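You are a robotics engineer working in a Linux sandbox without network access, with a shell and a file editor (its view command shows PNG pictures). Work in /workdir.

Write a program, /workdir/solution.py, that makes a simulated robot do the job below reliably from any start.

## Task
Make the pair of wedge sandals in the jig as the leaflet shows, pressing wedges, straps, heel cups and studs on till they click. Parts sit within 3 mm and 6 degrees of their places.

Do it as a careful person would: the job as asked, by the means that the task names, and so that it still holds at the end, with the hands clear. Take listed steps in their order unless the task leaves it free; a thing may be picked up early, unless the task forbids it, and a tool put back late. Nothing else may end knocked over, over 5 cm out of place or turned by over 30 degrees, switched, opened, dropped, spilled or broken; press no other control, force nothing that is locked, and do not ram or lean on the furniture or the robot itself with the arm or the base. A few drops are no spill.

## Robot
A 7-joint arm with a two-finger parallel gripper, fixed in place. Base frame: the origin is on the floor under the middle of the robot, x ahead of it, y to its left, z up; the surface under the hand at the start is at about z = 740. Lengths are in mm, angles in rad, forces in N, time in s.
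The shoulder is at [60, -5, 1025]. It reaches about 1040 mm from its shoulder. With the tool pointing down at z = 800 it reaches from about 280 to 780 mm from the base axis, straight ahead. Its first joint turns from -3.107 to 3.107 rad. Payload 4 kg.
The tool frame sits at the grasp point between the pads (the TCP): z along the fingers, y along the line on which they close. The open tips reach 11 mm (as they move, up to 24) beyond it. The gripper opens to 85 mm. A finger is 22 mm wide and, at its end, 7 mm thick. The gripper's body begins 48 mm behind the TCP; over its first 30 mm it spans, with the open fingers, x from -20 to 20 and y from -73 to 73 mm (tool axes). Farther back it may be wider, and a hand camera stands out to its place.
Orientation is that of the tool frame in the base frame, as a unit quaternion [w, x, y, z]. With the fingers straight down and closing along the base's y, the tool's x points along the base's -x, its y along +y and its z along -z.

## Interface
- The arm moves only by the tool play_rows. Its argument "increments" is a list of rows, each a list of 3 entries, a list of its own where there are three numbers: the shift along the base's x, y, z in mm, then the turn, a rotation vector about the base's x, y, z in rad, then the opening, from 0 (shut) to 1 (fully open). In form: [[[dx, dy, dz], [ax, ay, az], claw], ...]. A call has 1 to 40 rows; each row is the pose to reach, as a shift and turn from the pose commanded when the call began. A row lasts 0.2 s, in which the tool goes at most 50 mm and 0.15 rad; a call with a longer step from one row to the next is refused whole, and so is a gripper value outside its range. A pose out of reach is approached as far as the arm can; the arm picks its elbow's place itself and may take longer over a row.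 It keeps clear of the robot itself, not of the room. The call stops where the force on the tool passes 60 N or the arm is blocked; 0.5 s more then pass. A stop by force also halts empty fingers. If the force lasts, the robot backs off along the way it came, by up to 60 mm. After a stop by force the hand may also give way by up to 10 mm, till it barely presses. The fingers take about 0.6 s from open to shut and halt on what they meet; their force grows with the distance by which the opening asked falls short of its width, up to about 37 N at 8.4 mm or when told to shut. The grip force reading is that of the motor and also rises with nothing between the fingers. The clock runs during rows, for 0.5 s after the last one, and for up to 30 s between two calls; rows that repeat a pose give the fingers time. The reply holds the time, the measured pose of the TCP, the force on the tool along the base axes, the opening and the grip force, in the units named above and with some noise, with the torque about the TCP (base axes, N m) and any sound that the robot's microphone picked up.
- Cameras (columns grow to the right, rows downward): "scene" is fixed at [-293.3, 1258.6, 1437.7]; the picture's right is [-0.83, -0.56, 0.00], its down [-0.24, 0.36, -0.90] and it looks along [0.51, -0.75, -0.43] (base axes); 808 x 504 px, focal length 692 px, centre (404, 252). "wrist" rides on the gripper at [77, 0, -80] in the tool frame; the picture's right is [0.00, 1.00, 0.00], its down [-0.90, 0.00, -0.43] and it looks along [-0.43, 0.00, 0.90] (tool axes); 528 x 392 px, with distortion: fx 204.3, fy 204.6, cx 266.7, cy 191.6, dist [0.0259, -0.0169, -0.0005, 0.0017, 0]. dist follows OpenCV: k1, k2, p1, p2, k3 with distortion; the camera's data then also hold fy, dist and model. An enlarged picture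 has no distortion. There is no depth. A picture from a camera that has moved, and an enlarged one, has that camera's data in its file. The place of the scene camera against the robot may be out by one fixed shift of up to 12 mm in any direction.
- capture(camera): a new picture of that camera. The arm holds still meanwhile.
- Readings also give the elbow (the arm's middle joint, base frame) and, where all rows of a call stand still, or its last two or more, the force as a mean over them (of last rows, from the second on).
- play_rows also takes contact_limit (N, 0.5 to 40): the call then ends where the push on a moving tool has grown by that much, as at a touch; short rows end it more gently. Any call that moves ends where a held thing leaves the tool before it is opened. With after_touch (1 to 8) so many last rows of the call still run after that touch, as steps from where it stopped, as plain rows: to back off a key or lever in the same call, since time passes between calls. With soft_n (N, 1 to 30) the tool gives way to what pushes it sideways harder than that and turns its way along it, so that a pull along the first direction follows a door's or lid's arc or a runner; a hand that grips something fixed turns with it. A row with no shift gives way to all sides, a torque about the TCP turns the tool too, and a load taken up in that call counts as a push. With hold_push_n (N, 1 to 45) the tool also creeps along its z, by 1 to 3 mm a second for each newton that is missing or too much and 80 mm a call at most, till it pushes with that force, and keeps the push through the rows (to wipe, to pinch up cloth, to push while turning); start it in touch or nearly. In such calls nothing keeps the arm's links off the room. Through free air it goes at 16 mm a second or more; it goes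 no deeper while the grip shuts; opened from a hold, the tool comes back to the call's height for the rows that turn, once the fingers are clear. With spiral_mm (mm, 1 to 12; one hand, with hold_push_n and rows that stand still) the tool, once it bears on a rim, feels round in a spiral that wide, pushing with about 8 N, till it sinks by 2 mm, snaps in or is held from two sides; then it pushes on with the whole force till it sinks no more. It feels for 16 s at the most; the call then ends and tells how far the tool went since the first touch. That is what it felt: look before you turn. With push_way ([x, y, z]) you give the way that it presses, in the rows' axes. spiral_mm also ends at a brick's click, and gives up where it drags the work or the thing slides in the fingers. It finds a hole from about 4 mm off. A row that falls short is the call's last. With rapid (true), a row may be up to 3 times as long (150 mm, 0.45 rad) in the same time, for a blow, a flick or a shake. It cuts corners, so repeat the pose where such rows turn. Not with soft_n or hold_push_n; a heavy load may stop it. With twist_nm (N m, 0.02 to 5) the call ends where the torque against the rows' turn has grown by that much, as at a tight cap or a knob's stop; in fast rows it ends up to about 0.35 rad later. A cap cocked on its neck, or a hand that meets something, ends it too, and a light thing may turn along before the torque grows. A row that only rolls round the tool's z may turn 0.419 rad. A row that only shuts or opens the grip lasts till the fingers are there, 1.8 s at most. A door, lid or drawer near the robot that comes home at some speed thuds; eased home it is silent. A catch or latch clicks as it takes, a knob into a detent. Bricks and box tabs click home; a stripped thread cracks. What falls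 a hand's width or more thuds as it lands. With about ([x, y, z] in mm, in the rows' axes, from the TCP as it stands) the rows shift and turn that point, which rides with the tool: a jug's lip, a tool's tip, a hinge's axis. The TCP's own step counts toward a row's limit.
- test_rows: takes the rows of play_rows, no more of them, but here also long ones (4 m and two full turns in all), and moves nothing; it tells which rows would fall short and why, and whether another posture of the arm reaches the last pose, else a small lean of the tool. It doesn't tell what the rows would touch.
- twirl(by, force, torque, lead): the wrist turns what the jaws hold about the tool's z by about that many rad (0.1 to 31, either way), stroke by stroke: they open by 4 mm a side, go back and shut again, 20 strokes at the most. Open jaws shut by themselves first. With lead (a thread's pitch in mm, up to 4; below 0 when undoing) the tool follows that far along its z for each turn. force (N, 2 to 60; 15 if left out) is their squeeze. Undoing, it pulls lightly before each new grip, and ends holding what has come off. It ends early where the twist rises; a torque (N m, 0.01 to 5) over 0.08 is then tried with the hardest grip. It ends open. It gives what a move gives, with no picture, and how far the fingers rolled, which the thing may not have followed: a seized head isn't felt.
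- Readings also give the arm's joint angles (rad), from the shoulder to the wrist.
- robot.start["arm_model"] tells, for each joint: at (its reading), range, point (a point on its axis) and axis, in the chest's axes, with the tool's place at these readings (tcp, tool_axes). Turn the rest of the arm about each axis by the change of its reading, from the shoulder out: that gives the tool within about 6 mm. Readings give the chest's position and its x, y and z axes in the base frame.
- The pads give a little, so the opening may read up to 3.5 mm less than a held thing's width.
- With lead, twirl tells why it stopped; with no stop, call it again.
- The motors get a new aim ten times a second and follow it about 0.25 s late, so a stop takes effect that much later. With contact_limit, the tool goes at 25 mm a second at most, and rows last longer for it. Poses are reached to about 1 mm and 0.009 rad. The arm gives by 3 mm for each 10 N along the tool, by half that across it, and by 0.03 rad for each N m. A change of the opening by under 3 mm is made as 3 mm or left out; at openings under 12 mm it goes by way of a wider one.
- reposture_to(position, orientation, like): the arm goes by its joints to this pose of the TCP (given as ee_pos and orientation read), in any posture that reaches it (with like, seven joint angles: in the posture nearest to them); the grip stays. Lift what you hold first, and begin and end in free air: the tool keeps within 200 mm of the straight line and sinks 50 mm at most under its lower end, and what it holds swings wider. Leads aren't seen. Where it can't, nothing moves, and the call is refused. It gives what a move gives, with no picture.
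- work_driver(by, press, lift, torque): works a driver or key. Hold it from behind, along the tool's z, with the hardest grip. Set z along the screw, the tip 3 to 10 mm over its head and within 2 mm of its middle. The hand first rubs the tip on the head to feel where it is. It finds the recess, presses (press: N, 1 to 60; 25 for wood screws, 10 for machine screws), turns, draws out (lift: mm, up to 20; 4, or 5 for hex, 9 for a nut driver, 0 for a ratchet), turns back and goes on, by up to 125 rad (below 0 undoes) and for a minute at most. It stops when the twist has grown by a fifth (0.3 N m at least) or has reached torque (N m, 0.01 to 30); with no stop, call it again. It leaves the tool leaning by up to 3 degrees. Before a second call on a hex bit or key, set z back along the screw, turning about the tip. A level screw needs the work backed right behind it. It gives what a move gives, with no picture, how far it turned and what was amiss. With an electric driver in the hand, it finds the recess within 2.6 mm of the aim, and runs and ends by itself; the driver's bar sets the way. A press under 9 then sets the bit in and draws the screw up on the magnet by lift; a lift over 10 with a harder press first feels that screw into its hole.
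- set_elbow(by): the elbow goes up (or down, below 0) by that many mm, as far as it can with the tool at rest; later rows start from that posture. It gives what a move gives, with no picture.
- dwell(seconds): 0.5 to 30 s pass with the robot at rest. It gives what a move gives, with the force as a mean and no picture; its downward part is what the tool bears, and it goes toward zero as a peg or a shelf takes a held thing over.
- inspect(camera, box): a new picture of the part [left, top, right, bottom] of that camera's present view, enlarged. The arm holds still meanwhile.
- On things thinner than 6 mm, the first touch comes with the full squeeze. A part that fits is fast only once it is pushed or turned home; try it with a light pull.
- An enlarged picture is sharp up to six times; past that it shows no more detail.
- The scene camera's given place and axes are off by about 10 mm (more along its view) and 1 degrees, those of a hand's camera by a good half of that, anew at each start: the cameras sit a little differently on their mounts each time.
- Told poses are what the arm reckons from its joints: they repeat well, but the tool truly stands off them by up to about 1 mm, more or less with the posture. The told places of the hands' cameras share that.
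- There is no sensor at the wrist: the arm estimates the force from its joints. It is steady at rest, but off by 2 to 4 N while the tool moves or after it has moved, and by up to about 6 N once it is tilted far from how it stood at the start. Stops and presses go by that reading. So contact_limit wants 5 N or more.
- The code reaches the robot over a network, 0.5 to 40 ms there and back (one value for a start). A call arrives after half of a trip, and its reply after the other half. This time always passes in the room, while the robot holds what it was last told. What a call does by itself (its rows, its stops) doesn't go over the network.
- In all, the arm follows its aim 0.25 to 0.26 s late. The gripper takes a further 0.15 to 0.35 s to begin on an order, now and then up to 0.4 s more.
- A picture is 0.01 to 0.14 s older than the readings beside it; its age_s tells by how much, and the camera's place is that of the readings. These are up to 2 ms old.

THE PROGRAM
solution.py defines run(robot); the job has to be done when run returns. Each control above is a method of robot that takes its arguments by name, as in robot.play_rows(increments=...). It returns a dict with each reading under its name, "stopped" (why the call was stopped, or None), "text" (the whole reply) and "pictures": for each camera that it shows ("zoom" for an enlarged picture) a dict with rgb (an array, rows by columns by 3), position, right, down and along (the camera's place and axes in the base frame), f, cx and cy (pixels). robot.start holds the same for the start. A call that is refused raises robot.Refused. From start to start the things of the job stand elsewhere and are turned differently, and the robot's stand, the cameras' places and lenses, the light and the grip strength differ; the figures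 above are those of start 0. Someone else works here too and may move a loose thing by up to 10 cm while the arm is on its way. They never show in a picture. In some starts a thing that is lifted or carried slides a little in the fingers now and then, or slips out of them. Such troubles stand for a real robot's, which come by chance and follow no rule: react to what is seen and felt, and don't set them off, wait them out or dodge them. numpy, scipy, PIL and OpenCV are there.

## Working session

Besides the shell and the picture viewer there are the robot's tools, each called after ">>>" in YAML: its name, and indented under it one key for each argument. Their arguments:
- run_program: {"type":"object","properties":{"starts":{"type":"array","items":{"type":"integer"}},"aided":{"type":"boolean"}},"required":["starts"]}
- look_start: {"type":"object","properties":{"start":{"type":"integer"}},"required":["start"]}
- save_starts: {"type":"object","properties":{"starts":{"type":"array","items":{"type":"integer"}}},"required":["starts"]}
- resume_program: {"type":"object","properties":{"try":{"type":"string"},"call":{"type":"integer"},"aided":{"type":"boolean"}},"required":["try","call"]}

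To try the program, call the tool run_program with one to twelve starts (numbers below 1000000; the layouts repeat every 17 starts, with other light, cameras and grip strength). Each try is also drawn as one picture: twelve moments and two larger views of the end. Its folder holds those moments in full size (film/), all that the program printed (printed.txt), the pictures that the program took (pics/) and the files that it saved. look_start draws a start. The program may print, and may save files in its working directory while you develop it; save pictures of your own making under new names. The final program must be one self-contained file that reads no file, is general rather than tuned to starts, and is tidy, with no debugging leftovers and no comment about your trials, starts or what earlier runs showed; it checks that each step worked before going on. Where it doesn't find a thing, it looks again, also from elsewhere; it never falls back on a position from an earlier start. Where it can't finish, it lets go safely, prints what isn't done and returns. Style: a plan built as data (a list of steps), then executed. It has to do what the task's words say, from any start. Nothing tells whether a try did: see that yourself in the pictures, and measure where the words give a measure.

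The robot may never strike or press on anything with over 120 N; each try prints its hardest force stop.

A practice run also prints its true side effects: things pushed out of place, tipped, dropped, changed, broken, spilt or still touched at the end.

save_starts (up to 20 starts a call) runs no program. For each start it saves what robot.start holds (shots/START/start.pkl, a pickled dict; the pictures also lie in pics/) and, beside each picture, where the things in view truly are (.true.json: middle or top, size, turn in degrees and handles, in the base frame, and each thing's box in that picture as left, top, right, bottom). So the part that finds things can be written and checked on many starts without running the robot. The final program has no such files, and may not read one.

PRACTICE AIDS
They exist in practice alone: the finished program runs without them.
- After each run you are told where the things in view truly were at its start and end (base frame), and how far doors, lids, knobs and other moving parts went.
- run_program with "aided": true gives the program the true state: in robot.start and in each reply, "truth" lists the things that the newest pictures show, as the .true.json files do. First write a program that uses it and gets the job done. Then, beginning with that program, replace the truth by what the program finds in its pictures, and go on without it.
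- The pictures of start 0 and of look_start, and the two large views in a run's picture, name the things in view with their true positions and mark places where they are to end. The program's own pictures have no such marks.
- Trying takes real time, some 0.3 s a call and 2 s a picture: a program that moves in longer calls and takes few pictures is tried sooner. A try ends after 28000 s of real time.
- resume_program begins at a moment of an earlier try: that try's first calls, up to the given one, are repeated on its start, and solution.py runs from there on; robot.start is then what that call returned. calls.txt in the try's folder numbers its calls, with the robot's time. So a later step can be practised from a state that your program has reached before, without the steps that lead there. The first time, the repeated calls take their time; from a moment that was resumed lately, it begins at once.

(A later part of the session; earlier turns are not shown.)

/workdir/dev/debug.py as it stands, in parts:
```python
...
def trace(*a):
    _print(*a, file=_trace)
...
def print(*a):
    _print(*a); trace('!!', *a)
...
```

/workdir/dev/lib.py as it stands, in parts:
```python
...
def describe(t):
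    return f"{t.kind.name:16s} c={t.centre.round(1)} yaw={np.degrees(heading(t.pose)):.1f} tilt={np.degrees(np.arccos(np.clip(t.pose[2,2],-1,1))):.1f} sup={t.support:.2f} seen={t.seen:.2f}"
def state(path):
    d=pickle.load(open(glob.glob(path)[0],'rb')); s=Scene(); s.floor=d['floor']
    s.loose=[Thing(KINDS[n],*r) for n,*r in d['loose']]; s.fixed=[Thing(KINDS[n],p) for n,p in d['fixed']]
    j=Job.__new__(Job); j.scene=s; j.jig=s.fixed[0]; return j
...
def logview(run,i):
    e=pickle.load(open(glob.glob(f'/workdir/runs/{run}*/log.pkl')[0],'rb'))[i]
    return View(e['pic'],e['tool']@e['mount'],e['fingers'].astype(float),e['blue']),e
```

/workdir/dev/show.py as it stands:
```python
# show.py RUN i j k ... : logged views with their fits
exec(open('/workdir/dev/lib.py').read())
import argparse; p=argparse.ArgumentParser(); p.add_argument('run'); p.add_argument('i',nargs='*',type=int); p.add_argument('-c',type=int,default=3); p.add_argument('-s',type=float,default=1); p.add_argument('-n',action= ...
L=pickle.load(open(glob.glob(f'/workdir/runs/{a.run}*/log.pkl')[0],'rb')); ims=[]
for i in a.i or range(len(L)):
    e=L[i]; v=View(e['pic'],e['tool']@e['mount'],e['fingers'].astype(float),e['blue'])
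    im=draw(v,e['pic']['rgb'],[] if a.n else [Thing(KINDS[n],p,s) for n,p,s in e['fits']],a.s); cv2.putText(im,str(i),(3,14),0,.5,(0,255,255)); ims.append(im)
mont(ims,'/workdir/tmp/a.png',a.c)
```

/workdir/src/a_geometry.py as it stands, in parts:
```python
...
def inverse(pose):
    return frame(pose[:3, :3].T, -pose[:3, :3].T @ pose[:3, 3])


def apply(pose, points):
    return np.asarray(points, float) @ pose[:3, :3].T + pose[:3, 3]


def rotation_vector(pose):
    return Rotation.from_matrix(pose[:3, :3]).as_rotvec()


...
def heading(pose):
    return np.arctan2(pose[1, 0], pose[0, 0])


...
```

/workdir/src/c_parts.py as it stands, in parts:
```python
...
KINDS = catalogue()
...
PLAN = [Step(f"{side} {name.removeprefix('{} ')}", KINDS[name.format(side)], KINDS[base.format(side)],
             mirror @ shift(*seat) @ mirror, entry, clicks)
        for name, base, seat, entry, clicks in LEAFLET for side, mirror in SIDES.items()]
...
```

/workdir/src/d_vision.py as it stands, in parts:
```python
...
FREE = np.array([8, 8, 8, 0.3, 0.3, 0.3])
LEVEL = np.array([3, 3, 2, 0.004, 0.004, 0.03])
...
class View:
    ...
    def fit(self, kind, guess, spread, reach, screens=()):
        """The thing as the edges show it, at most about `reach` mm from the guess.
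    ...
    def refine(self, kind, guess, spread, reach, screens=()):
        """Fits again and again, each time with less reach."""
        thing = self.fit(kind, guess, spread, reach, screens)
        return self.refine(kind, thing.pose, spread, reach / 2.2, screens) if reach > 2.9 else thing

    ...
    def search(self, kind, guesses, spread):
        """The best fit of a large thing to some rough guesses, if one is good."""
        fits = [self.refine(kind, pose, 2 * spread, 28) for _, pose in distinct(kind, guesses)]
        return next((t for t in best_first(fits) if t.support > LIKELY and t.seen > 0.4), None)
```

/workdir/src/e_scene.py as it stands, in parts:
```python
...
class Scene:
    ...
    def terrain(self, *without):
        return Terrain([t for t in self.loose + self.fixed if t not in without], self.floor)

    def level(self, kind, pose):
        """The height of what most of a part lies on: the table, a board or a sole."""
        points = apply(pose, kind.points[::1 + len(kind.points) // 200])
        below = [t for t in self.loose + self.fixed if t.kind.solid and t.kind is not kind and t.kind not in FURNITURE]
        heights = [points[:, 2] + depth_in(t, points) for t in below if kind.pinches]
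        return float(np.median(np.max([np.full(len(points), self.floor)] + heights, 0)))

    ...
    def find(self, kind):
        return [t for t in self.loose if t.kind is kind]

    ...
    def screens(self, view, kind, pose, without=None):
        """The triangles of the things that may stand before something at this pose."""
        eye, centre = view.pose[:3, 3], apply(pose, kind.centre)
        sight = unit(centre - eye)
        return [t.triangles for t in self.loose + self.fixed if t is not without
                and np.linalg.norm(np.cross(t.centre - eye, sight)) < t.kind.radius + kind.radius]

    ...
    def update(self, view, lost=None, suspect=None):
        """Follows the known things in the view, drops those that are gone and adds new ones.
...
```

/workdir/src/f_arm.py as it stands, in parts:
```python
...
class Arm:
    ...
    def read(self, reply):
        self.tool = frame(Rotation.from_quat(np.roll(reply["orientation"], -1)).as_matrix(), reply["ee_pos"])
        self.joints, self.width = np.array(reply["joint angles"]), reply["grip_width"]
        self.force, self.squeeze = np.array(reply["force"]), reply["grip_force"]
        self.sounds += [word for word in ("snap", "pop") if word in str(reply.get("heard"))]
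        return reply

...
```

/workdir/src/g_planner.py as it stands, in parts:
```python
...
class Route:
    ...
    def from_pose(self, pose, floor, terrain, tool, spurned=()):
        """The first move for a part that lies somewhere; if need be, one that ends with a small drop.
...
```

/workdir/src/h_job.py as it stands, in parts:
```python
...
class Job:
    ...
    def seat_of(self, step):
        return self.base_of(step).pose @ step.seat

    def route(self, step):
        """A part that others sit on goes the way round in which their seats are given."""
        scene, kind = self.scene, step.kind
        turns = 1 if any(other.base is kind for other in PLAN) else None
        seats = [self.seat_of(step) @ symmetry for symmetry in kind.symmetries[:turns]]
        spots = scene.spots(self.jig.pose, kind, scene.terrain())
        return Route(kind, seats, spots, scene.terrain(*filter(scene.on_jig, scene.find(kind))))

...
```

View /workdir/tmp/b.png

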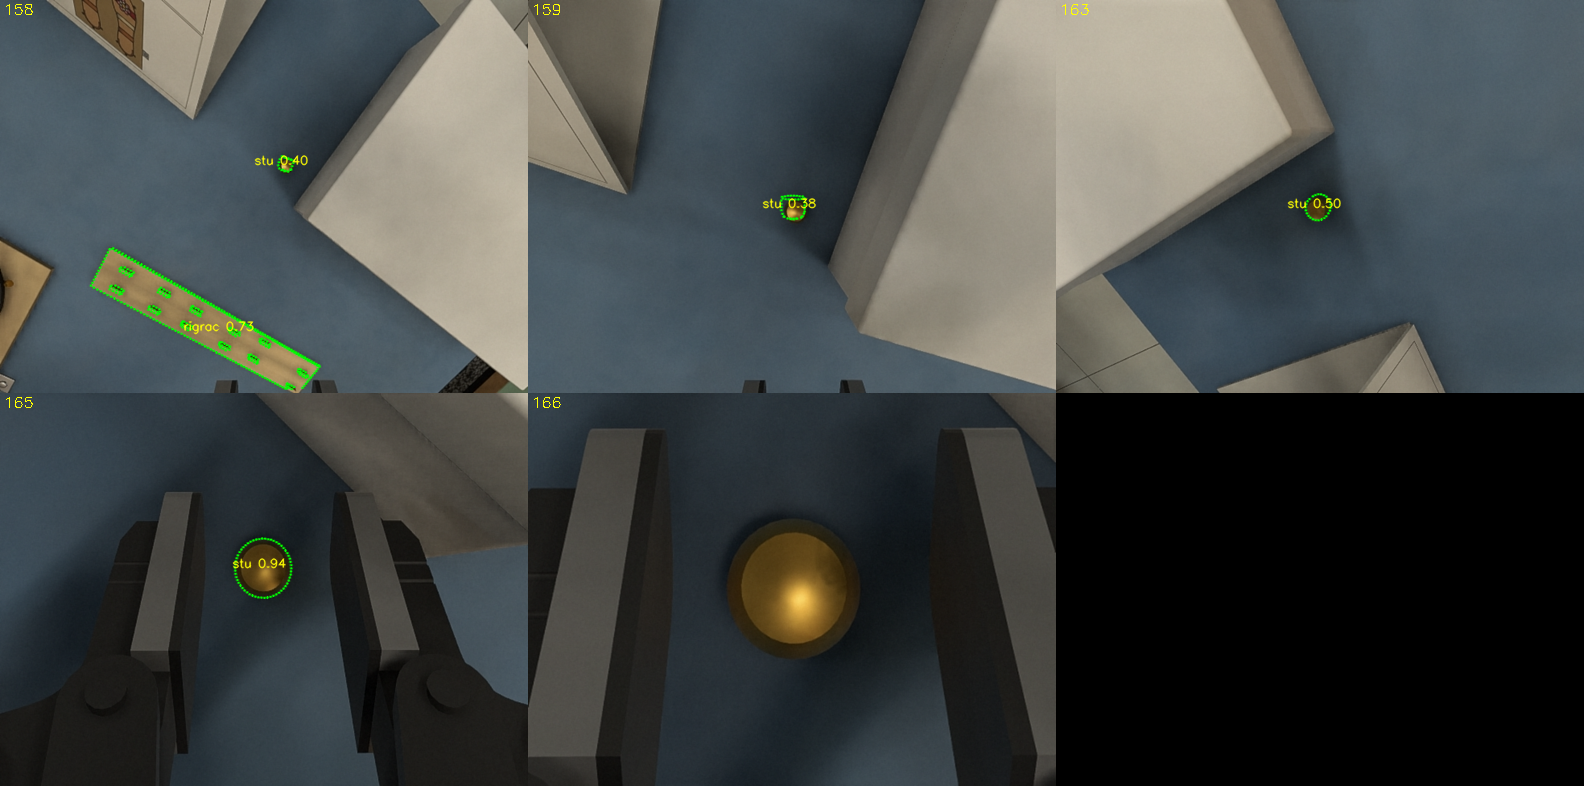

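View /workdir/tmp/a.png

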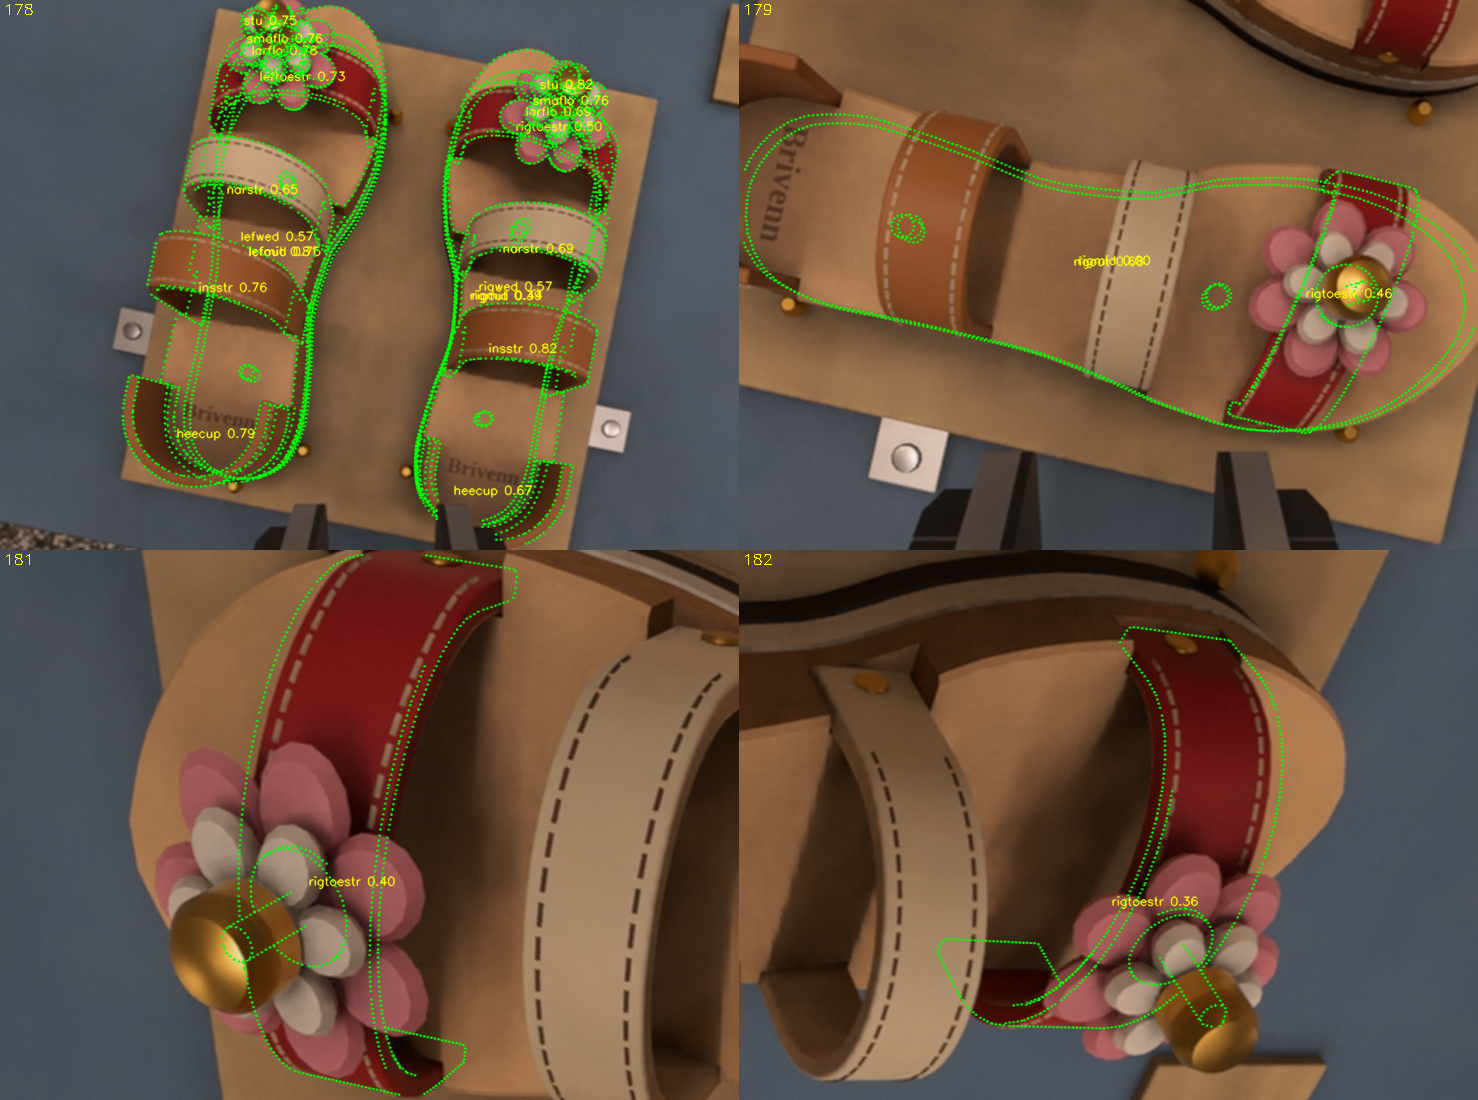

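```bash
cd /workdir && cat > dev/t35.py <<'E'
exec(open('/workdir/dev/lib.py').read())
j=state('runs/037_start23/state_20.pkl'); sc=j.scene
th=[t for t in sc.fixed if t.kind.name=='right toe strap'][0]; step=[s for s in PLAN if s.title=='right toe strap'][0]
seat=j.seat_of(step); print('stored vs seat',(inverse(seat)@th.pose)[:3,3],np.degrees(heading(inverse(seat)@th.pose)))
ims=[]
for i in (178,179,180,181,182):
    v,e=logview('037_start23',i); scr=sc.screens(v,th.kind,th.pose,th)
    for nm,t in (('level',v.fit(th.kind,th.pose,LEVEL,2.5,scr)),('free',v.refine(th.kind,th.pose,FREE,4,scr)),('seat',v.refine(th.kind,seat,FREE,4,scr)),('mirror',v.refine(KINDS['left toe strap'],th.pose,FREE,4,scr))):
        d=inverse(th.pose)@t.pose; print(i,nm,round(t.support,2),d[:3,3],np.degrees(rotation_vector(d)))
E
python3 dev/t35.py; grep -n -A70 "^STEP 7" runs/037_start23/trace.txt | grep "SEEN\|base\|AIMED\|snap" | cut -c1-200; ls runs/037_start23
```

```text
stored vs seat [-0.05  1.39  0.  ] -0.3869633327642225
178 level 0.5 [-0.16  0.25  0.03] [ 0.   -0.01  0.01]
178 free 0.65 [ 0.08 -1.88 -2.17] [-4.53  1.08 -0.22]
178 seat 0.63 [ 0.58 -0.38 -1.86] [-1.11 -2.14  1.54]
178 mirror 0.25 [-0.45  0.33  0.63] [ 0.16  1.2  -7.46]
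179 level 0.46 [0.15 0.12 0.67] [ 0.02 -0.   -0.09]
179 free 0.48 [ 0.63 -1.36 -0.2 ] [-0.94 -3.35  2.49]
179 seat 0.64 [-0.77 -2.56  0.14] [0.43 5.13 0.6 ]
179 mirror 0.23 [ 0.63 -0.54  0.75] [-4.19 -3.01 -0.39]
180 level 0.39 [-0.06 -0.77  0.55] [ 0.02 -0.01 -0.11]
180 free 0.51 [ 5.64  0.29 -6.07] [ -3.67 -11.62  -0.25]
180 seat 0.63 [ 5.2   1.31 -6.1 ] [ 0.53 -4.96 -0.7 ]
180 mirror 0.12 [ 0.47 -2.02  0.49] [-6.73 -1.54 -0.82]
181 level 0.4 [-0.82 -0.27 -0.59] [-0.08 -0.    2.05]
181 free 0.37 [-1.26 -5.69  0.81] [-6.45  6.88  2.42]
181 seat 0.71 [-0.64 -2.63  0.18] [-1.52  3.03  0.4 ]
181 mirror 0.1 [-0.61  1.15  0.61] [ 1.36  0.91 -0.79]
182 level 0.36 [ 0.31 -0.32  0.77] [ 0.   -0.   -0.87]
182 free 0.47 [ 0.22 -7.21  1.68] [-7.82 -7.39 -5.83]
182 seat 0.68 [-0.92 -4.37  1.97] [-1.16  1.96 -0.4 ]
182 mirror 0.1 [ 2.84 -2.1  -1.44] [-5.08 -6.19 -5.01]
380-      base [ 0.12  0.18 -0.7 ] [ 0.   -0.05  0.15]
382-  AIMED goal=[408.45 399.3  832.95] off [ 0.45  0.1  12.95] [ 0.21 -0.1   0.04]
389-  SEEN [ 1.92  0.05 -0.81] [-0.36 -0.38 -0.18] mis=1.9 sup=0.76
393-   #270 527.1s play[5] d=[0. 0. 0.] {'hold_push_n': 28.0, 'push_way': [0, 0, -1]} p=[407.2, 399.7, 843.6] F=[-3.8, -7.3, 29.8] w=9.5/0   {'heard': 'snap'}
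calls.txt
film
film.png
log.pkl
pics
printed.txt
solution.py
state_0.pkl
state_1.pkl
state_10.pkl
state_11.pkl
state_12.pkl
state_13.pkl
state_14.pkl
state_15.pkl
state_16.pkl
state_17.pkl
state_18.pkl
state_19.pkl
state_2.pkl
state_20.pkl
state_3.pkl
state_4.pkl
state_5.pkl
state_6.pkl
state_7.pkl
state_8.pkl
state_9.pkl
trace.txt
```

```bash
cd /workdir && sed -n '376,402p' runs/037_start23/trace.txt | cut -c1-200; grep -h "SEEN" runs/03[67]*/trace.txt | wc -l; python3 - <<'E'
import glob,re,collections,numpy as np
d=collections.defaultdict(list)
for f in sorted(glob.glob('/workdir/runs/03[4-7]_*/trace.txt')):
    cur=None;last=None
    for l in open(f):
        if l.startswith('STEP') or l.startswith('REVIEW'):
            if cur and last: d[cur].append(last)
            cur=' '.join(l.split()[3:-3]) if l.startswith('STEP') else None; last=None
        m=re.match(r'  SEEN \[(.*?)\] \[(.*?)\] mis=([\d.]+) sup=([\d.]+)',l)
        if m: last=[*map(float,m[1].split()),*map(float,m[2].split()),float(m[3]),float(m[4])]
np.set_printoptions(precision=2,suppress=True,linewidth=150)
for k,v in d.items():
    v=np.array(v); v=v[v[:,6]<6]; print(f'{k:14s}',len(v),'sd',v[:,:6].std(0),'mis max',np.sort(v[:,6])[-3:],'sup min',v[:,7].min())
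E
```

```text
   #258 506.8s play[3] d=[  0.5  -0.1 -11.6]  p=[407.9, 398.9, 849.0] F=[0.5, 0.0, 2.2] w=21.6/41   
   #259 view 75 f=563
      load sup=0.62 moved [ 0.04  0.27 -0.03] [-0.3  0.1 -0.3]
      levelfit right wedge sup=0.73 seen=0.40 off=0.8
      base [ 0.12  0.18 -0.7 ] [ 0.   -0.05  0.15]
   #260 509.6s play[4] d=[ 0.3  0.1 -3.6]  p=[408.9, 399.4, 845.9] F=[0.0, -0.6, 2.0] w=21.6/40   
  AIMED goal=[408.45 399.3  832.95] off [ 0.45  0.1  12.95] [ 0.21 -0.1   0.04]
   #261 512.5s play[14] d=[ -0.1  -0.  -16.1] {'contact_limit': 6} p=[408.8, 398.9, 835.1] F=[0.6, -0.1, 4.0] w=21.6/40  stopped in row 11: the force on the tool changed by as much  
   #262 514.0s play[5] d=[0. 0. 0.] {'hold_push_n': 20.0, 'push_way': [0, 0, -1]} p=[408.7, 399.7, 834.6] F=[-1.2, -2.3, 19.3] w=21.6/41   
   #263 515.5s play[5] d=[0. 0. 0.] {'hold_push_n': 3.0, 'push_way': [0, 0, -1]} p=[409.0, 399.1, 835.9] F=[1.0, -0.1, 2.2] w=21.6/41   
   #264 516.6s play[1] d=[0. 0. 0.]  p=[409.0, 399.1, 835.9] F=[1.1, 0.0, 2.5] w=31.7/0   
   #265 518.1s play[5] d=[ 0.   0.  50.3]  p=[408.8, 399.0, 886.3] F=[0.9, -0.6, -0.8] w=31.7/0   
   #266 view 76 f=746
  SEEN [ 1.92  0.05 -0.81] [-0.36 -0.38 -0.18] mis=1.9 sup=0.76
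   #267 521.0s play[11] d=[-1.   0.2 -2.3]  p=[408.2, 399.7, 883.6] F=[1.6, -1.4, 0.7] w=9.5/0 q=[ 0.4  0.8 -0.8  1.4  0.6  1.2 -0.5]  
   #268 524.1s play[14] d=[ -0.1  -0.1 -42.9] {'contact_limit': 6} p=[407.4, 399.5, 845.3] F=[1.3, -1.0, 3.4] w=9.5/0  stopped in row 13: the force on the tool changed by as much  
   #269 525.6s play[5] d=[0. 0. 0.] {'hold_push_n': 24.0, 'push_way': [0, 0, -1]} p=[408.3, 399.9, 844.5] F=[-2.4, -4.7, 23.2] w=9.2/0   
   #270 527.1s play[5] d=[0. 0. 0.] {'hold_push_n': 28.0, 'push_way': [0, 0, -1]} p=[407.2, 399.7, 843.6] F=[-3.8, -7.3, 29.8] w=9.5/0   {'heard': 'snap'}
   #271 528.6s play[5] d=[0. 0. 0.] {'hold_push_n': 3.0, 'push_way': [0, 0, -1]} p=[407.2, 399.5, 844.0] F=[1.2, -0.6, 2.8] w=9.2/0   
   #272 530.6s play[5] d=[ 0.  0. 50.]  p=[407.6, 399.2, 894.6] F=[0.9, 0.7, 0.9] w=70.0/0   
   #273 view 77 f=1080
  SEEN [-0.05  1.39  0.48] [ 1.   -0.08 -0.39] mis=1.0 sup=0.77
STEP 8 left narrow strap call=273 t=531 cpu=139
   #274 544.0s play[12] d=[ 52.  -63.2 -56. ]  p=[459.7, 336.3, 838.7] F=[1.5, -0.6, 2.4] w=70.0/0 q=[ 0.5  0.8 -0.4  1.5  0.3  0.9 -1.7]  
   #275 view 78 f=434
  PICK narrow strap     c=[459.7 336.7 769.1] yaw=48.7 tilt=0.2 sup=0.83 seen=1.00 w=59.7 lean=0 goal=[459.69 336.76 776.65]
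   #276 547.0s play[2] d=[  0.1   0.5 -11.6]  p=[459.1, 336.2, 827.1] F=[0.1, -1.2, 1.9] w=70.0/0   
294
outsole        48 sd [0.5  0.64 0.28 0.09 0.19 0.45] mis max [2.  2.1 2.2] sup min 0.8
midsole        46 sd [0.41 0.32 0.19 0.07 0.38 0.51] mis max [1.6 1.6 1.7] sup min 0.87
wedge          46 sd [0.29 0.38 0.22 0.12 0.12 0.17] mis max [1.4 1.4 1.5] sup min 0.73
toe strap      43 sd [0.56 0.63 0.71 0.45 0.14 0.27] mis max [2.  3.  3.2] sup min 0.71
narrow strap   39 sd [0.75 1.29 0.26 1.46 1.44 0.32] mis max [1.5 3.1 4.6] sup min 0.0
instep strap   34 sd [0.27 0.59 0.29 0.17 0.13 0.17] mis max [1.3 1.4 1.5] sup min 0.71
heel cup       31 sd [0.52 0.46 0.24 0.48 0.21 0.43] mis max [1.6 1.6 1.8] sup min 0.7
large flower   30 sd [0.63 0.48 0.22 0.1  0.12 0.47] mis max [1.7 1.7 2.4] sup min 0.77
small flower   30 sd [0.46 0.59 0.19 0.13 0.16 0.56] mis max [1.9 2.  2.1] sup min 0.8
stud           30 sd [0.86 0.54 0.37 0.02 0.02 0.  ] mis max [2.1 2.1 2.2] sup min 0.85
```

```bash
cd /workdir && grep -c "pop" runs/03[3-7]*/trace.txt | grep -v ":0"; grep -h -B9 -A9 "pop" runs/03[3-7]*/trace.txt | cut -c1-210 | sed "s/, 'push_way': \[0, 0, -1\]//" | head -60; grep -n -B8 -A6 "can't be taken" runs/037_start19/trace.txt | cut -c1-170
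```

```text
runs/037_start24/trace.txt:1
   #589 1006.0s play[5] d=[0. 0. 0.] {'hold_push_n': 3.0} p=[520.2, 42.3, 862.4] F=[-0.1, 1.5, 3.7] w=14.9/48   
   #590 1007.2s play[1] d=[0. 0. 0.]  p=[519.8, 42.6, 861.3] F=[-0.5, 1.1, 0.9] w=24.5/0   
   #591 1008.5s play[4] d=[ 0.  0. 45.]  p=[519.9, 43.0, 907.1] F=[-0.8, 1.1, -0.1] w=24.5/0   
   #592 view 157 f=1220
  SEEN [ 0.7  -0.03  3.  ] [ 0.01 -0.02 -0.  ] mis=3.1 sup=0.90
   #593 1009.9s play[3] d=[1.5 1.1 4. ]  p=[521.5, 44.5, 911.1] F=[-2.5, 2.5, 1.2] w=0.0/39   
   #594 1012.8s play[14] d=[  0.   -0.1 -43. ] {'contact_limit': 6} p=[522.1, 44.0, 872.4] F=[-1.4, 2.9, 4.0] w=0.0/39  stopped in row 12: the force on the tool changed by as much  
   #595 1014.3s play[5] d=[0. 0. 0.] {'hold_push_n': 24.0} p=[523.0, 44.3, 871.6] F=[-5.0, 1.7, 24.3] w=0.0/39   
   #596 1015.9s play[5] d=[0. 0. 0.] {'hold_push_n': 28.0} p=[523.2, 44.4, 871.3] F=[-4.5, 2.1, 27.4] w=0.0/39   
   #597 1017.4s play[5] d=[0. 0. 0.] {'hold_push_n': 32.0} p=[523.3, 44.7, 870.5] F=[-5.7, 1.6, 32.8] w=0.0/39   {'heard': 'snap, pop'}
   #598 1018.9s play[5] d=[0. 0. 0.] {'hold_push_n': 36.0} p=[523.3, 44.7, 870.5] F=[-6.5, 1.3, 35.1] w=0.0/39   {'heard': 'snap'}
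   #599 1020.4s play[5] d=[0. 0. 0.] {'hold_push_n': 3.0} p=[521.6, 43.6, 871.2] F=[0.1, 2.8, 3.4] w=0.0/39   
   #600 1022.0s play[5] d=[ 0.  0. 50.]  p=[521.6, 43.9, 921.5] F=[-0.2, 1.9, 0.3] w=70.4/0   
   #601 view 158 f=1220
  SEEN [1.05 0.08 0.95] [-0.03  0.01  0.  ] mis=1.4 sup=0.93
   #602 1025.1s play[12] d=[-31.7 -63.1  37.7]  p=[490.0, -19.4, 959.6] F=[-0.8, 1.6, 2.1] w=70.4/0 q=[-0.9  0.7 -1.   1.5  0.2  1.3  1.8]  
   #603 view 159 f=402
      levelfit left outsole sup=0.94 seen=0.49 off=0.9
      levelfit right outsole sup=0.00 seen=0.00 off=0.0
754-   #550 980.5s play[5] d=[0. 0. 0.] {'hold_push_n': 3.0, 'push_way': [0, 0, -1]} p=[472.0, 57.5, 851.4] F=[-0.4, 0.2, 2.9] w=30.1/44   
755-   #551 981.6s play[1] d=[0. 0. 0.]  p=[472.0, 57.4, 850.0] F=[-0.8, 0.6, 0.0] w=37.6/0   
756-   #552 982.9s play[4] d=[ 0.  0. 45.]  p=[472.1, 57.7, 895.4] F=[-1.8, 1.0, -0.5] w=37.6/0   
757-   #553 view 144 f=1102
758-  SEEN [-0.03  0.51  1.14] [ 0.08 -0.23 -0.51] mis=1.2 sup=0.86
759-STEP 17 right small flower call=553 t=983 cpu=183
760-   #554 985.2s play[5] d=[151.   71.5  -3.2]  p=[623.2, 129.7, 892.0] F=[-2.0, 0.7, -0.6] w=37.6/0   
761-   #555 view 145 f=336
762:!! right small flower: the small flower can't be taken
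763-   #556 986.8s play[3] d=[ 0.   0.  17.5]  p=[622.6, 129.3, 909.7] F=[-1.6, 0.0, -1.2] w=37.6/0   
764-   #557 988.8s play[7] d=[-18.6   0.7  81.9]  p=[603.9, 130.0, 991.5] F=[-0.4, -0.2, -0.7] w=70.7/0   
765-   #558 view 146 f=336
766-   #559 993.2s play[15] d=[  65.    38.2 -180.2]  p=[669.8, 167.7, 810.4] F=[-1.6, 0.2, -0.5] w=37.6/0 q=[ 0.1  1.  -0.4  1.   0.3  1.1  1.1]  
767-   #560 view 147 f=597
768-  PICK small flower     c=[668.9 168.7 742.5] yaw=-1.1 tilt=0.0 sup=0.87 seen=1.00 w=27.8 lean=0 goal=[668.92 168.7  763.97]
```

```bash
cd /workdir && cat > dev/t36.py <<'E'
exec(open('/workdir/dev/lib.py').read())
j=state('runs/037_start19/state_17.pkl'); sc=j.scene
step=PLAN[17]; route=j.route(step); v,e=logview('037_start19',145)
t=sc.find(step.kind)[0]; print(describe(t)); print(route.from_pose(t.pose,sc.level(t.kind,t.pose),sc.terrain(t),e['tool']).price)
sc.update(v,suspect=t); 
for t in sc.find(step.kind):
    print(describe(t), apply(t.pose,t.kind.corners)[:,2].min()-sc.floor); print(route.from_pose(t.pose,sc.level(t.kind,t.pose),sc.terrain(t),e['tool']).price)
E
python3 dev/t36.py; python3 dev/show.py 037_start19 145 147 148 -n -c 3; grep -n -A6 "PICK large flower" runs/037_start19/trace.txt | grep view
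```

```text
small flower     c=[668.6 169.1 741. ] yaw=-0.8 tilt=2.3 sup=0.74 seen=1.00
inf
small flower     c=[669.1 168.8 742.6] yaw=-1.3 tilt=0.0 sup=0.64 seen=1.00 -0.014399507236362297
6.273244518543004
686-   #503 view 131 f=992
712-   #521 view 136 f=1006
```

```bash
cd /workdir && python3 dev/show.py 037_start19 131 136 148 -n -c 3; cat dev/t34.py; cat dev/x1.py dev/x2.py dev/run_x.py | head -60
```

```text
exec(open('/workdir/dev/lib.py').read())
K=KINDS['heel cup']; ims=[]
for run in ('037_start18','037_start24','037_start17','034_start8'):
    L=pickle.load(open(f'runs/{run}/log.pkl','rb')); C=[]
    for i,e in enumerate(L):
        for n,p,s in e['fits']:
            if n==K.name and s>0.7:
                v=View(e['pic'],e['tool']@e['mount'],e['fingers'].astype(float),e['blue'])
                if not v.inside(v.pixels(apply(p,K.corners))).all(): continue
                t=np.linspace(0,np.pi,120); z=np.linspace(44,-2,93); nrm=np.c_[np.cos(t),-np.sin(t),0*t]
                P=nrm[None]*27.8+z[:,None,None]*UP
                eye=apply(inverse(p),v.pose[:3,3]); c=(nrm*unit(eye-P[46])).sum(1)
                im=cv2.remap(e['pic']['rgb'],v.pixels(apply(p,P)).astype(np.float32),None,cv2.INTER_LINEAR)[...,::-1].copy(); im[:,c<0.05]//=4
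                im=cv2.resize(im,None,fx=2.4,fy=2.4); cv2.putText(im,f'{run[9:]}:{i} g{v.grain(p[:3,3]):.2f} c{c.max():.2f}',(3,120),0,.5,(0,255,0))
                C.append((c.max()/v.grain(p[:3,3]),im))
    C.sort(key=lambda x:-x[0]); ims+=[c[1] for c in C[:5]]
mont(ims,'tmp/a.png',5)
def run(robot):
    job = restore(robot, '/workdir/runs/022_start0/state_12.pkl'); a = job.arm; a.opening = 66
    try:
        t = min(job.scene.find(KINDS['heel cup']), key=lambda t: np.linalg.norm(t.centre - a.tool[:3, 3]))
        box = lambda: apply(t.pose, t.kind.centre + (t.kind.corners - t.kind.centre) * 1.3)
        def look():
            v = a.view(box()); k = t.kind.squeezed(inverse(t.pose) @ a.tool, min(1, (a.width) / 55.6))
            for kk in (t.kind, k):
                f = v.follow(kk, t.pose, []); trace(f'{f.support:.2f}', dpose(inverse(t.pose) @ f.pose))
            v.entry['fits'].append((t.kind.name, t.pose, 0))
        look()
        for w in (57, 54, 51, 48, 45):
            a.grip(w); look()
    finally: dump()
_seen = set(); _pick = Job.pick; _grip = Arm.grip
def pick(self, thing, grasp):
    name = thing.kind.name.replace('left ', '').replace('right ', '')
    def grip(a, opening):
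        if opening < grasp.width and name not in _seen and name != 'outsole':
            _seen.add(name)
            for d in (1, 3, 5):
                if grasp.width - d > max(opening, 12): _grip(a, grasp.width - d)
        return _grip(a, opening)
    Arm.grip = grip
    try: _pick(self, thing, grasp)
    finally: Arm.grip = _grip
Job.pick = pick
def run(robot):
    try:
        job = restore(robot, '/workdir/runs/031_start2/state_6.pkl'); arm, scene = job.arm, job.scene
        kind = KINDS['left toe strap']
        thing = scene.find(kind)[0]; thing.pose = kind.standing(turn(z=np.pi), [367, 468, scene.floor])
        legs = lambda z: Pinch((0, 0, z), (1, 0, 0), 50, 4)
        crown = Pinch((0, 0, 41.7), (-TOE_SKEW, 1, 0), 30, 7)
        for pinch, force in [(legs(15.3), 0), (legs(15.3), 1), (legs(12), 0), (legs(12), 1), (crown, 0)]:
            kind.pinches = [pinch]
            for _ in range(2):
                thing = scene.find(kind)[0]
                g = min((g for g in grasps_on(kind, thing.pose, scene.floor) if g.pose[2, 2] < -0.99), key=lambda g: abs(posture(thing.pose @ g.pose)[6]))
                arm.opening = g.opening
                arm.travel(shift(z=60) @ thing.pose @ g.pose, scene.terrain()); job.glance(thing.centre, 70)
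            thing = scene.find(kind)[0]
            goal = thing.pose @ g.pose
            arm.lower(goal, 1); arm.grip(g.width - 5 if force else 0)
            trace('TEST', pinch.point, force, g.width, arm.width, arm.squeeze)
            job.grasp = g; scene.loose.remove(thing); arm.load = Thing(kind, inverse(arm.tool) @ thing.pose)
            try:
                job.check_load(); arm.line(shift(z=6) @ arm.aim, 10); job.check_load()
                here = arm.aim
                for k in range(2):
                    arm.line(shift(0, -40, 0) @ here); arm.line(here); job.check_load()
                arm.line(shift(z=1) @ goal, 5)
            except Trouble as t:
                trace('!!', t)
            t = job.release(); t.pose = kind.resting(t.pose, scene.floor); scene.loose.append(t)
    except Exception:
        trace(traceback.format_exc()); _print(traceback.format_exc()[-150:])
    finally:
        dump()
```

View /workdir/tmp/a.png

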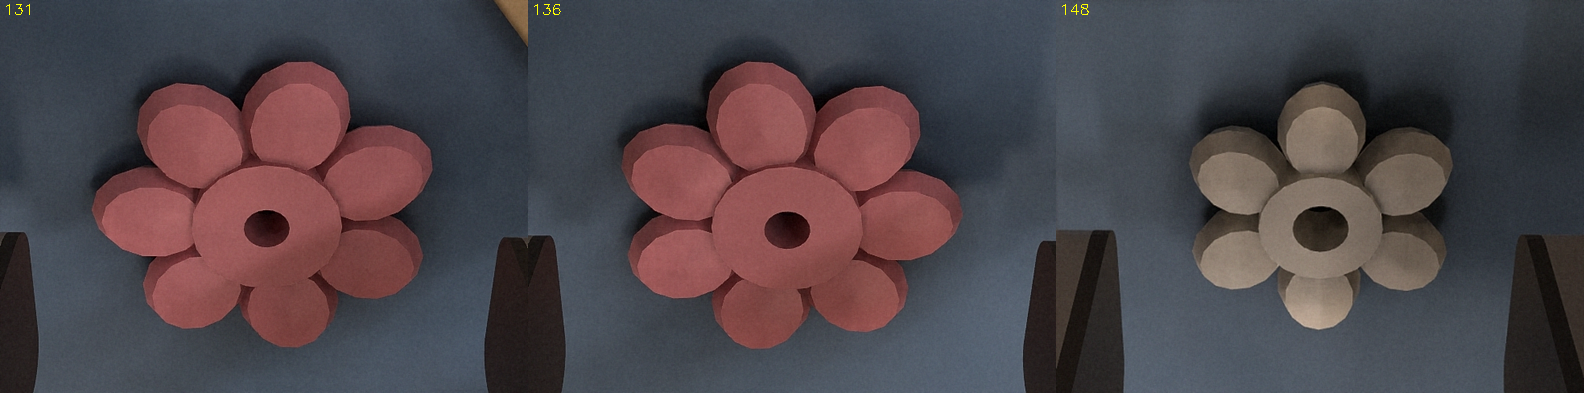

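```bash
cd /workdir && python3 - <<'E'
import glob,re,numpy as np
np.set_printoptions(precision=0,suppress=True)
P=lambda l: np.array(eval(re.search(r' p=(\[.*?\])',l)[1]))
for f in sorted(glob.glob('runs/03[3-7]_*/trace.txt')):
    L=open(f).read().split('\n')
    for i,l in enumerate(L):
        if l.startswith('!!') and 'left the tool' in l:
            name=l[3:].split(':')[0]; k=name.split(' ',1)[1]
            stop=P(L[i-1]); prev=P(next(x for x in L[i-2::-1] if ' p=[' in x))
            found=None;nv=0
            for x in L[i+1:i+60]:
                nv+=' view ' in x
                if x.startswith('STEP'): break
                if x.startswith('      + ') and k in x: found=np.array(list(map(float,re.search(r'c=\[(.*?)\]',x)[1].split()))); tilt=re.search(r'tilt=([\d.]+)',x)[1]; break
            d=(stop-prev)[:2]; n=np.linalg.norm(d); u=d/max(n,1)
            row=re.search(r'row (\d+)',l)[1]
            print(f[5:16],f'{name:20s} row {row:2s} travelled {n:4.0f} z {stop[2]:.0f}', 'along %5.0f across %5.0f'%((found-stop)[:2]@u,np.cross(u,(found-stop)[:2]))+f' tilt {tilt} views {nv}' if found is not None else None)
E
```

```text
033_start6/ left wedge           row 4  travelled   36 z 822 along   -49 across   -20 tilt 0.1 views 1
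033_start6/ right toe strap      row 17 travelled  640 z 827 along  -128 across   -16 tilt 90.0 views 1
033_start7/ left wedge           row 4  travelled   81 z 822 along   -62 across    19 tilt 0.0 views 1
034_start10 right narrow strap   row 21 travelled  371 z 870 along  -118 across    53 tilt 164.0 views 1
034_start11 left toe strap       row 5  travelled  100 z 864 along   -73 across    37 tilt 90.0 views 1
034_start11 left toe strap       row 21 travelled  732 z 826 along   -17 across   112 tilt 94.8 views 1
034_start11 right narrow strap   row 12 travelled  208 z 852 along    69 across    40 tilt 9.7 views 1
034_start12 right narrow strap   row 4  travelled    1 z 789 along    18 across    10 tilt 88.9 views 1
034_start12 left instep strap    row 8  travelled  247 z 879 along    -1 across   -18 tilt 0.0 views 1
034_start14 right instep strap   row 6  travelled  161 z 874 along  -159 across  -179 tilt 117.4 views 1
034_start16 left toe strap       row 4  travelled    1 z 824 along     1 across    -2 tilt 0.0 views 1
034_start8/ right small flower   row 11 travelled  352 z 881 along   -38 across    28 tilt 0.0 views 2
035_start11 right outsole        row 5  travelled  105 z 822 along   -57 across   -26 tilt 2.2 views 2
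035_start11 left toe strap       row 7  travelled   64 z 845 along     1 across    -6 tilt 90.0 views 1
035_start11 left toe strap       row 4  travelled   35 z 855 along   -37 across    20 tilt 0.0 views 1
035_start11 right toe strap      row 4  travelled    0 z 796 along    -1 across   -13 tilt 88.6 views 1
035_start12 left outsole         row 3  travelled    9 z 821 along    -0 across    19 tilt 0.0 views 2
035_start12 right toe strap      row 4  travelled    1 z 824 along    -2 across    -1 tilt 0.0 views 1
035_start12 left narrow strap    row 4  travelled   75 z 839 along   -68 across  -150 tilt 90.0 views 1
036_start10 right wedge          row 18 travelled  370 z 833 along    11 across   -32 tilt 0.1 views 2
036_start11 right instep strap   row 10 travelled  319 z 914 along   -81 across    50 tilt 0.0 views 1
036_start22 left instep strap    row 12 travelled  287 z 904 along   -75 across    96 tilt 90.0 views 2
036_start22 left instep strap    row 15 travelled  535 z 822 along   -89 across   -41 tilt 90.0 views 1
036_start30 left wedge           row 18 travelled  267 z 820 along   -68 across    19 tilt 0.1 views 2
036_start30 right narrow strap   row 11 travelled  266 z 782 along     4 across     3 tilt 90.0 views 1
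036_start30 right large flower   row 5  travelled  123 z 835 along   -78 across     3 tilt 0.0 views 1
037_start17 left toe strap       row 6  travelled   73 z 855 along    74 across   -61 tilt 90.0 views 1
037_start18 right heel cup       row 10 travelled  146 z 859 along   -24 across    19 tilt 90.2 views 1
037_start19 right toe strap      row 4  travelled    0 z 824 along     3 across    -1 tilt 0.0 views 1
037_start19 right instep strap   row 4  travelled   12 z 838 along   -13 across     9 tilt 90.0 views 1
037_start21 left instep strap    row 7  travelled  185 z 870 None
037_start21 left instep strap    row 7  travelled  137 z 876 along    29 across    80 tilt 90.0 views 1
037_start23 left instep strap    row 8  travelled  237 z 902 along   -86 across    69 tilt 90.0 views 1
037_start24 right toe strap      row 8  travelled  245 z 825 along  -134 across     7 tilt 84.7 views 1<stdin>:17: DeprecationWarning: Arrays of 2-dimensional vectors are deprecated. Use arrays of 3-dimensional vectors instead. (deprecated in NumPy 2.0)
```

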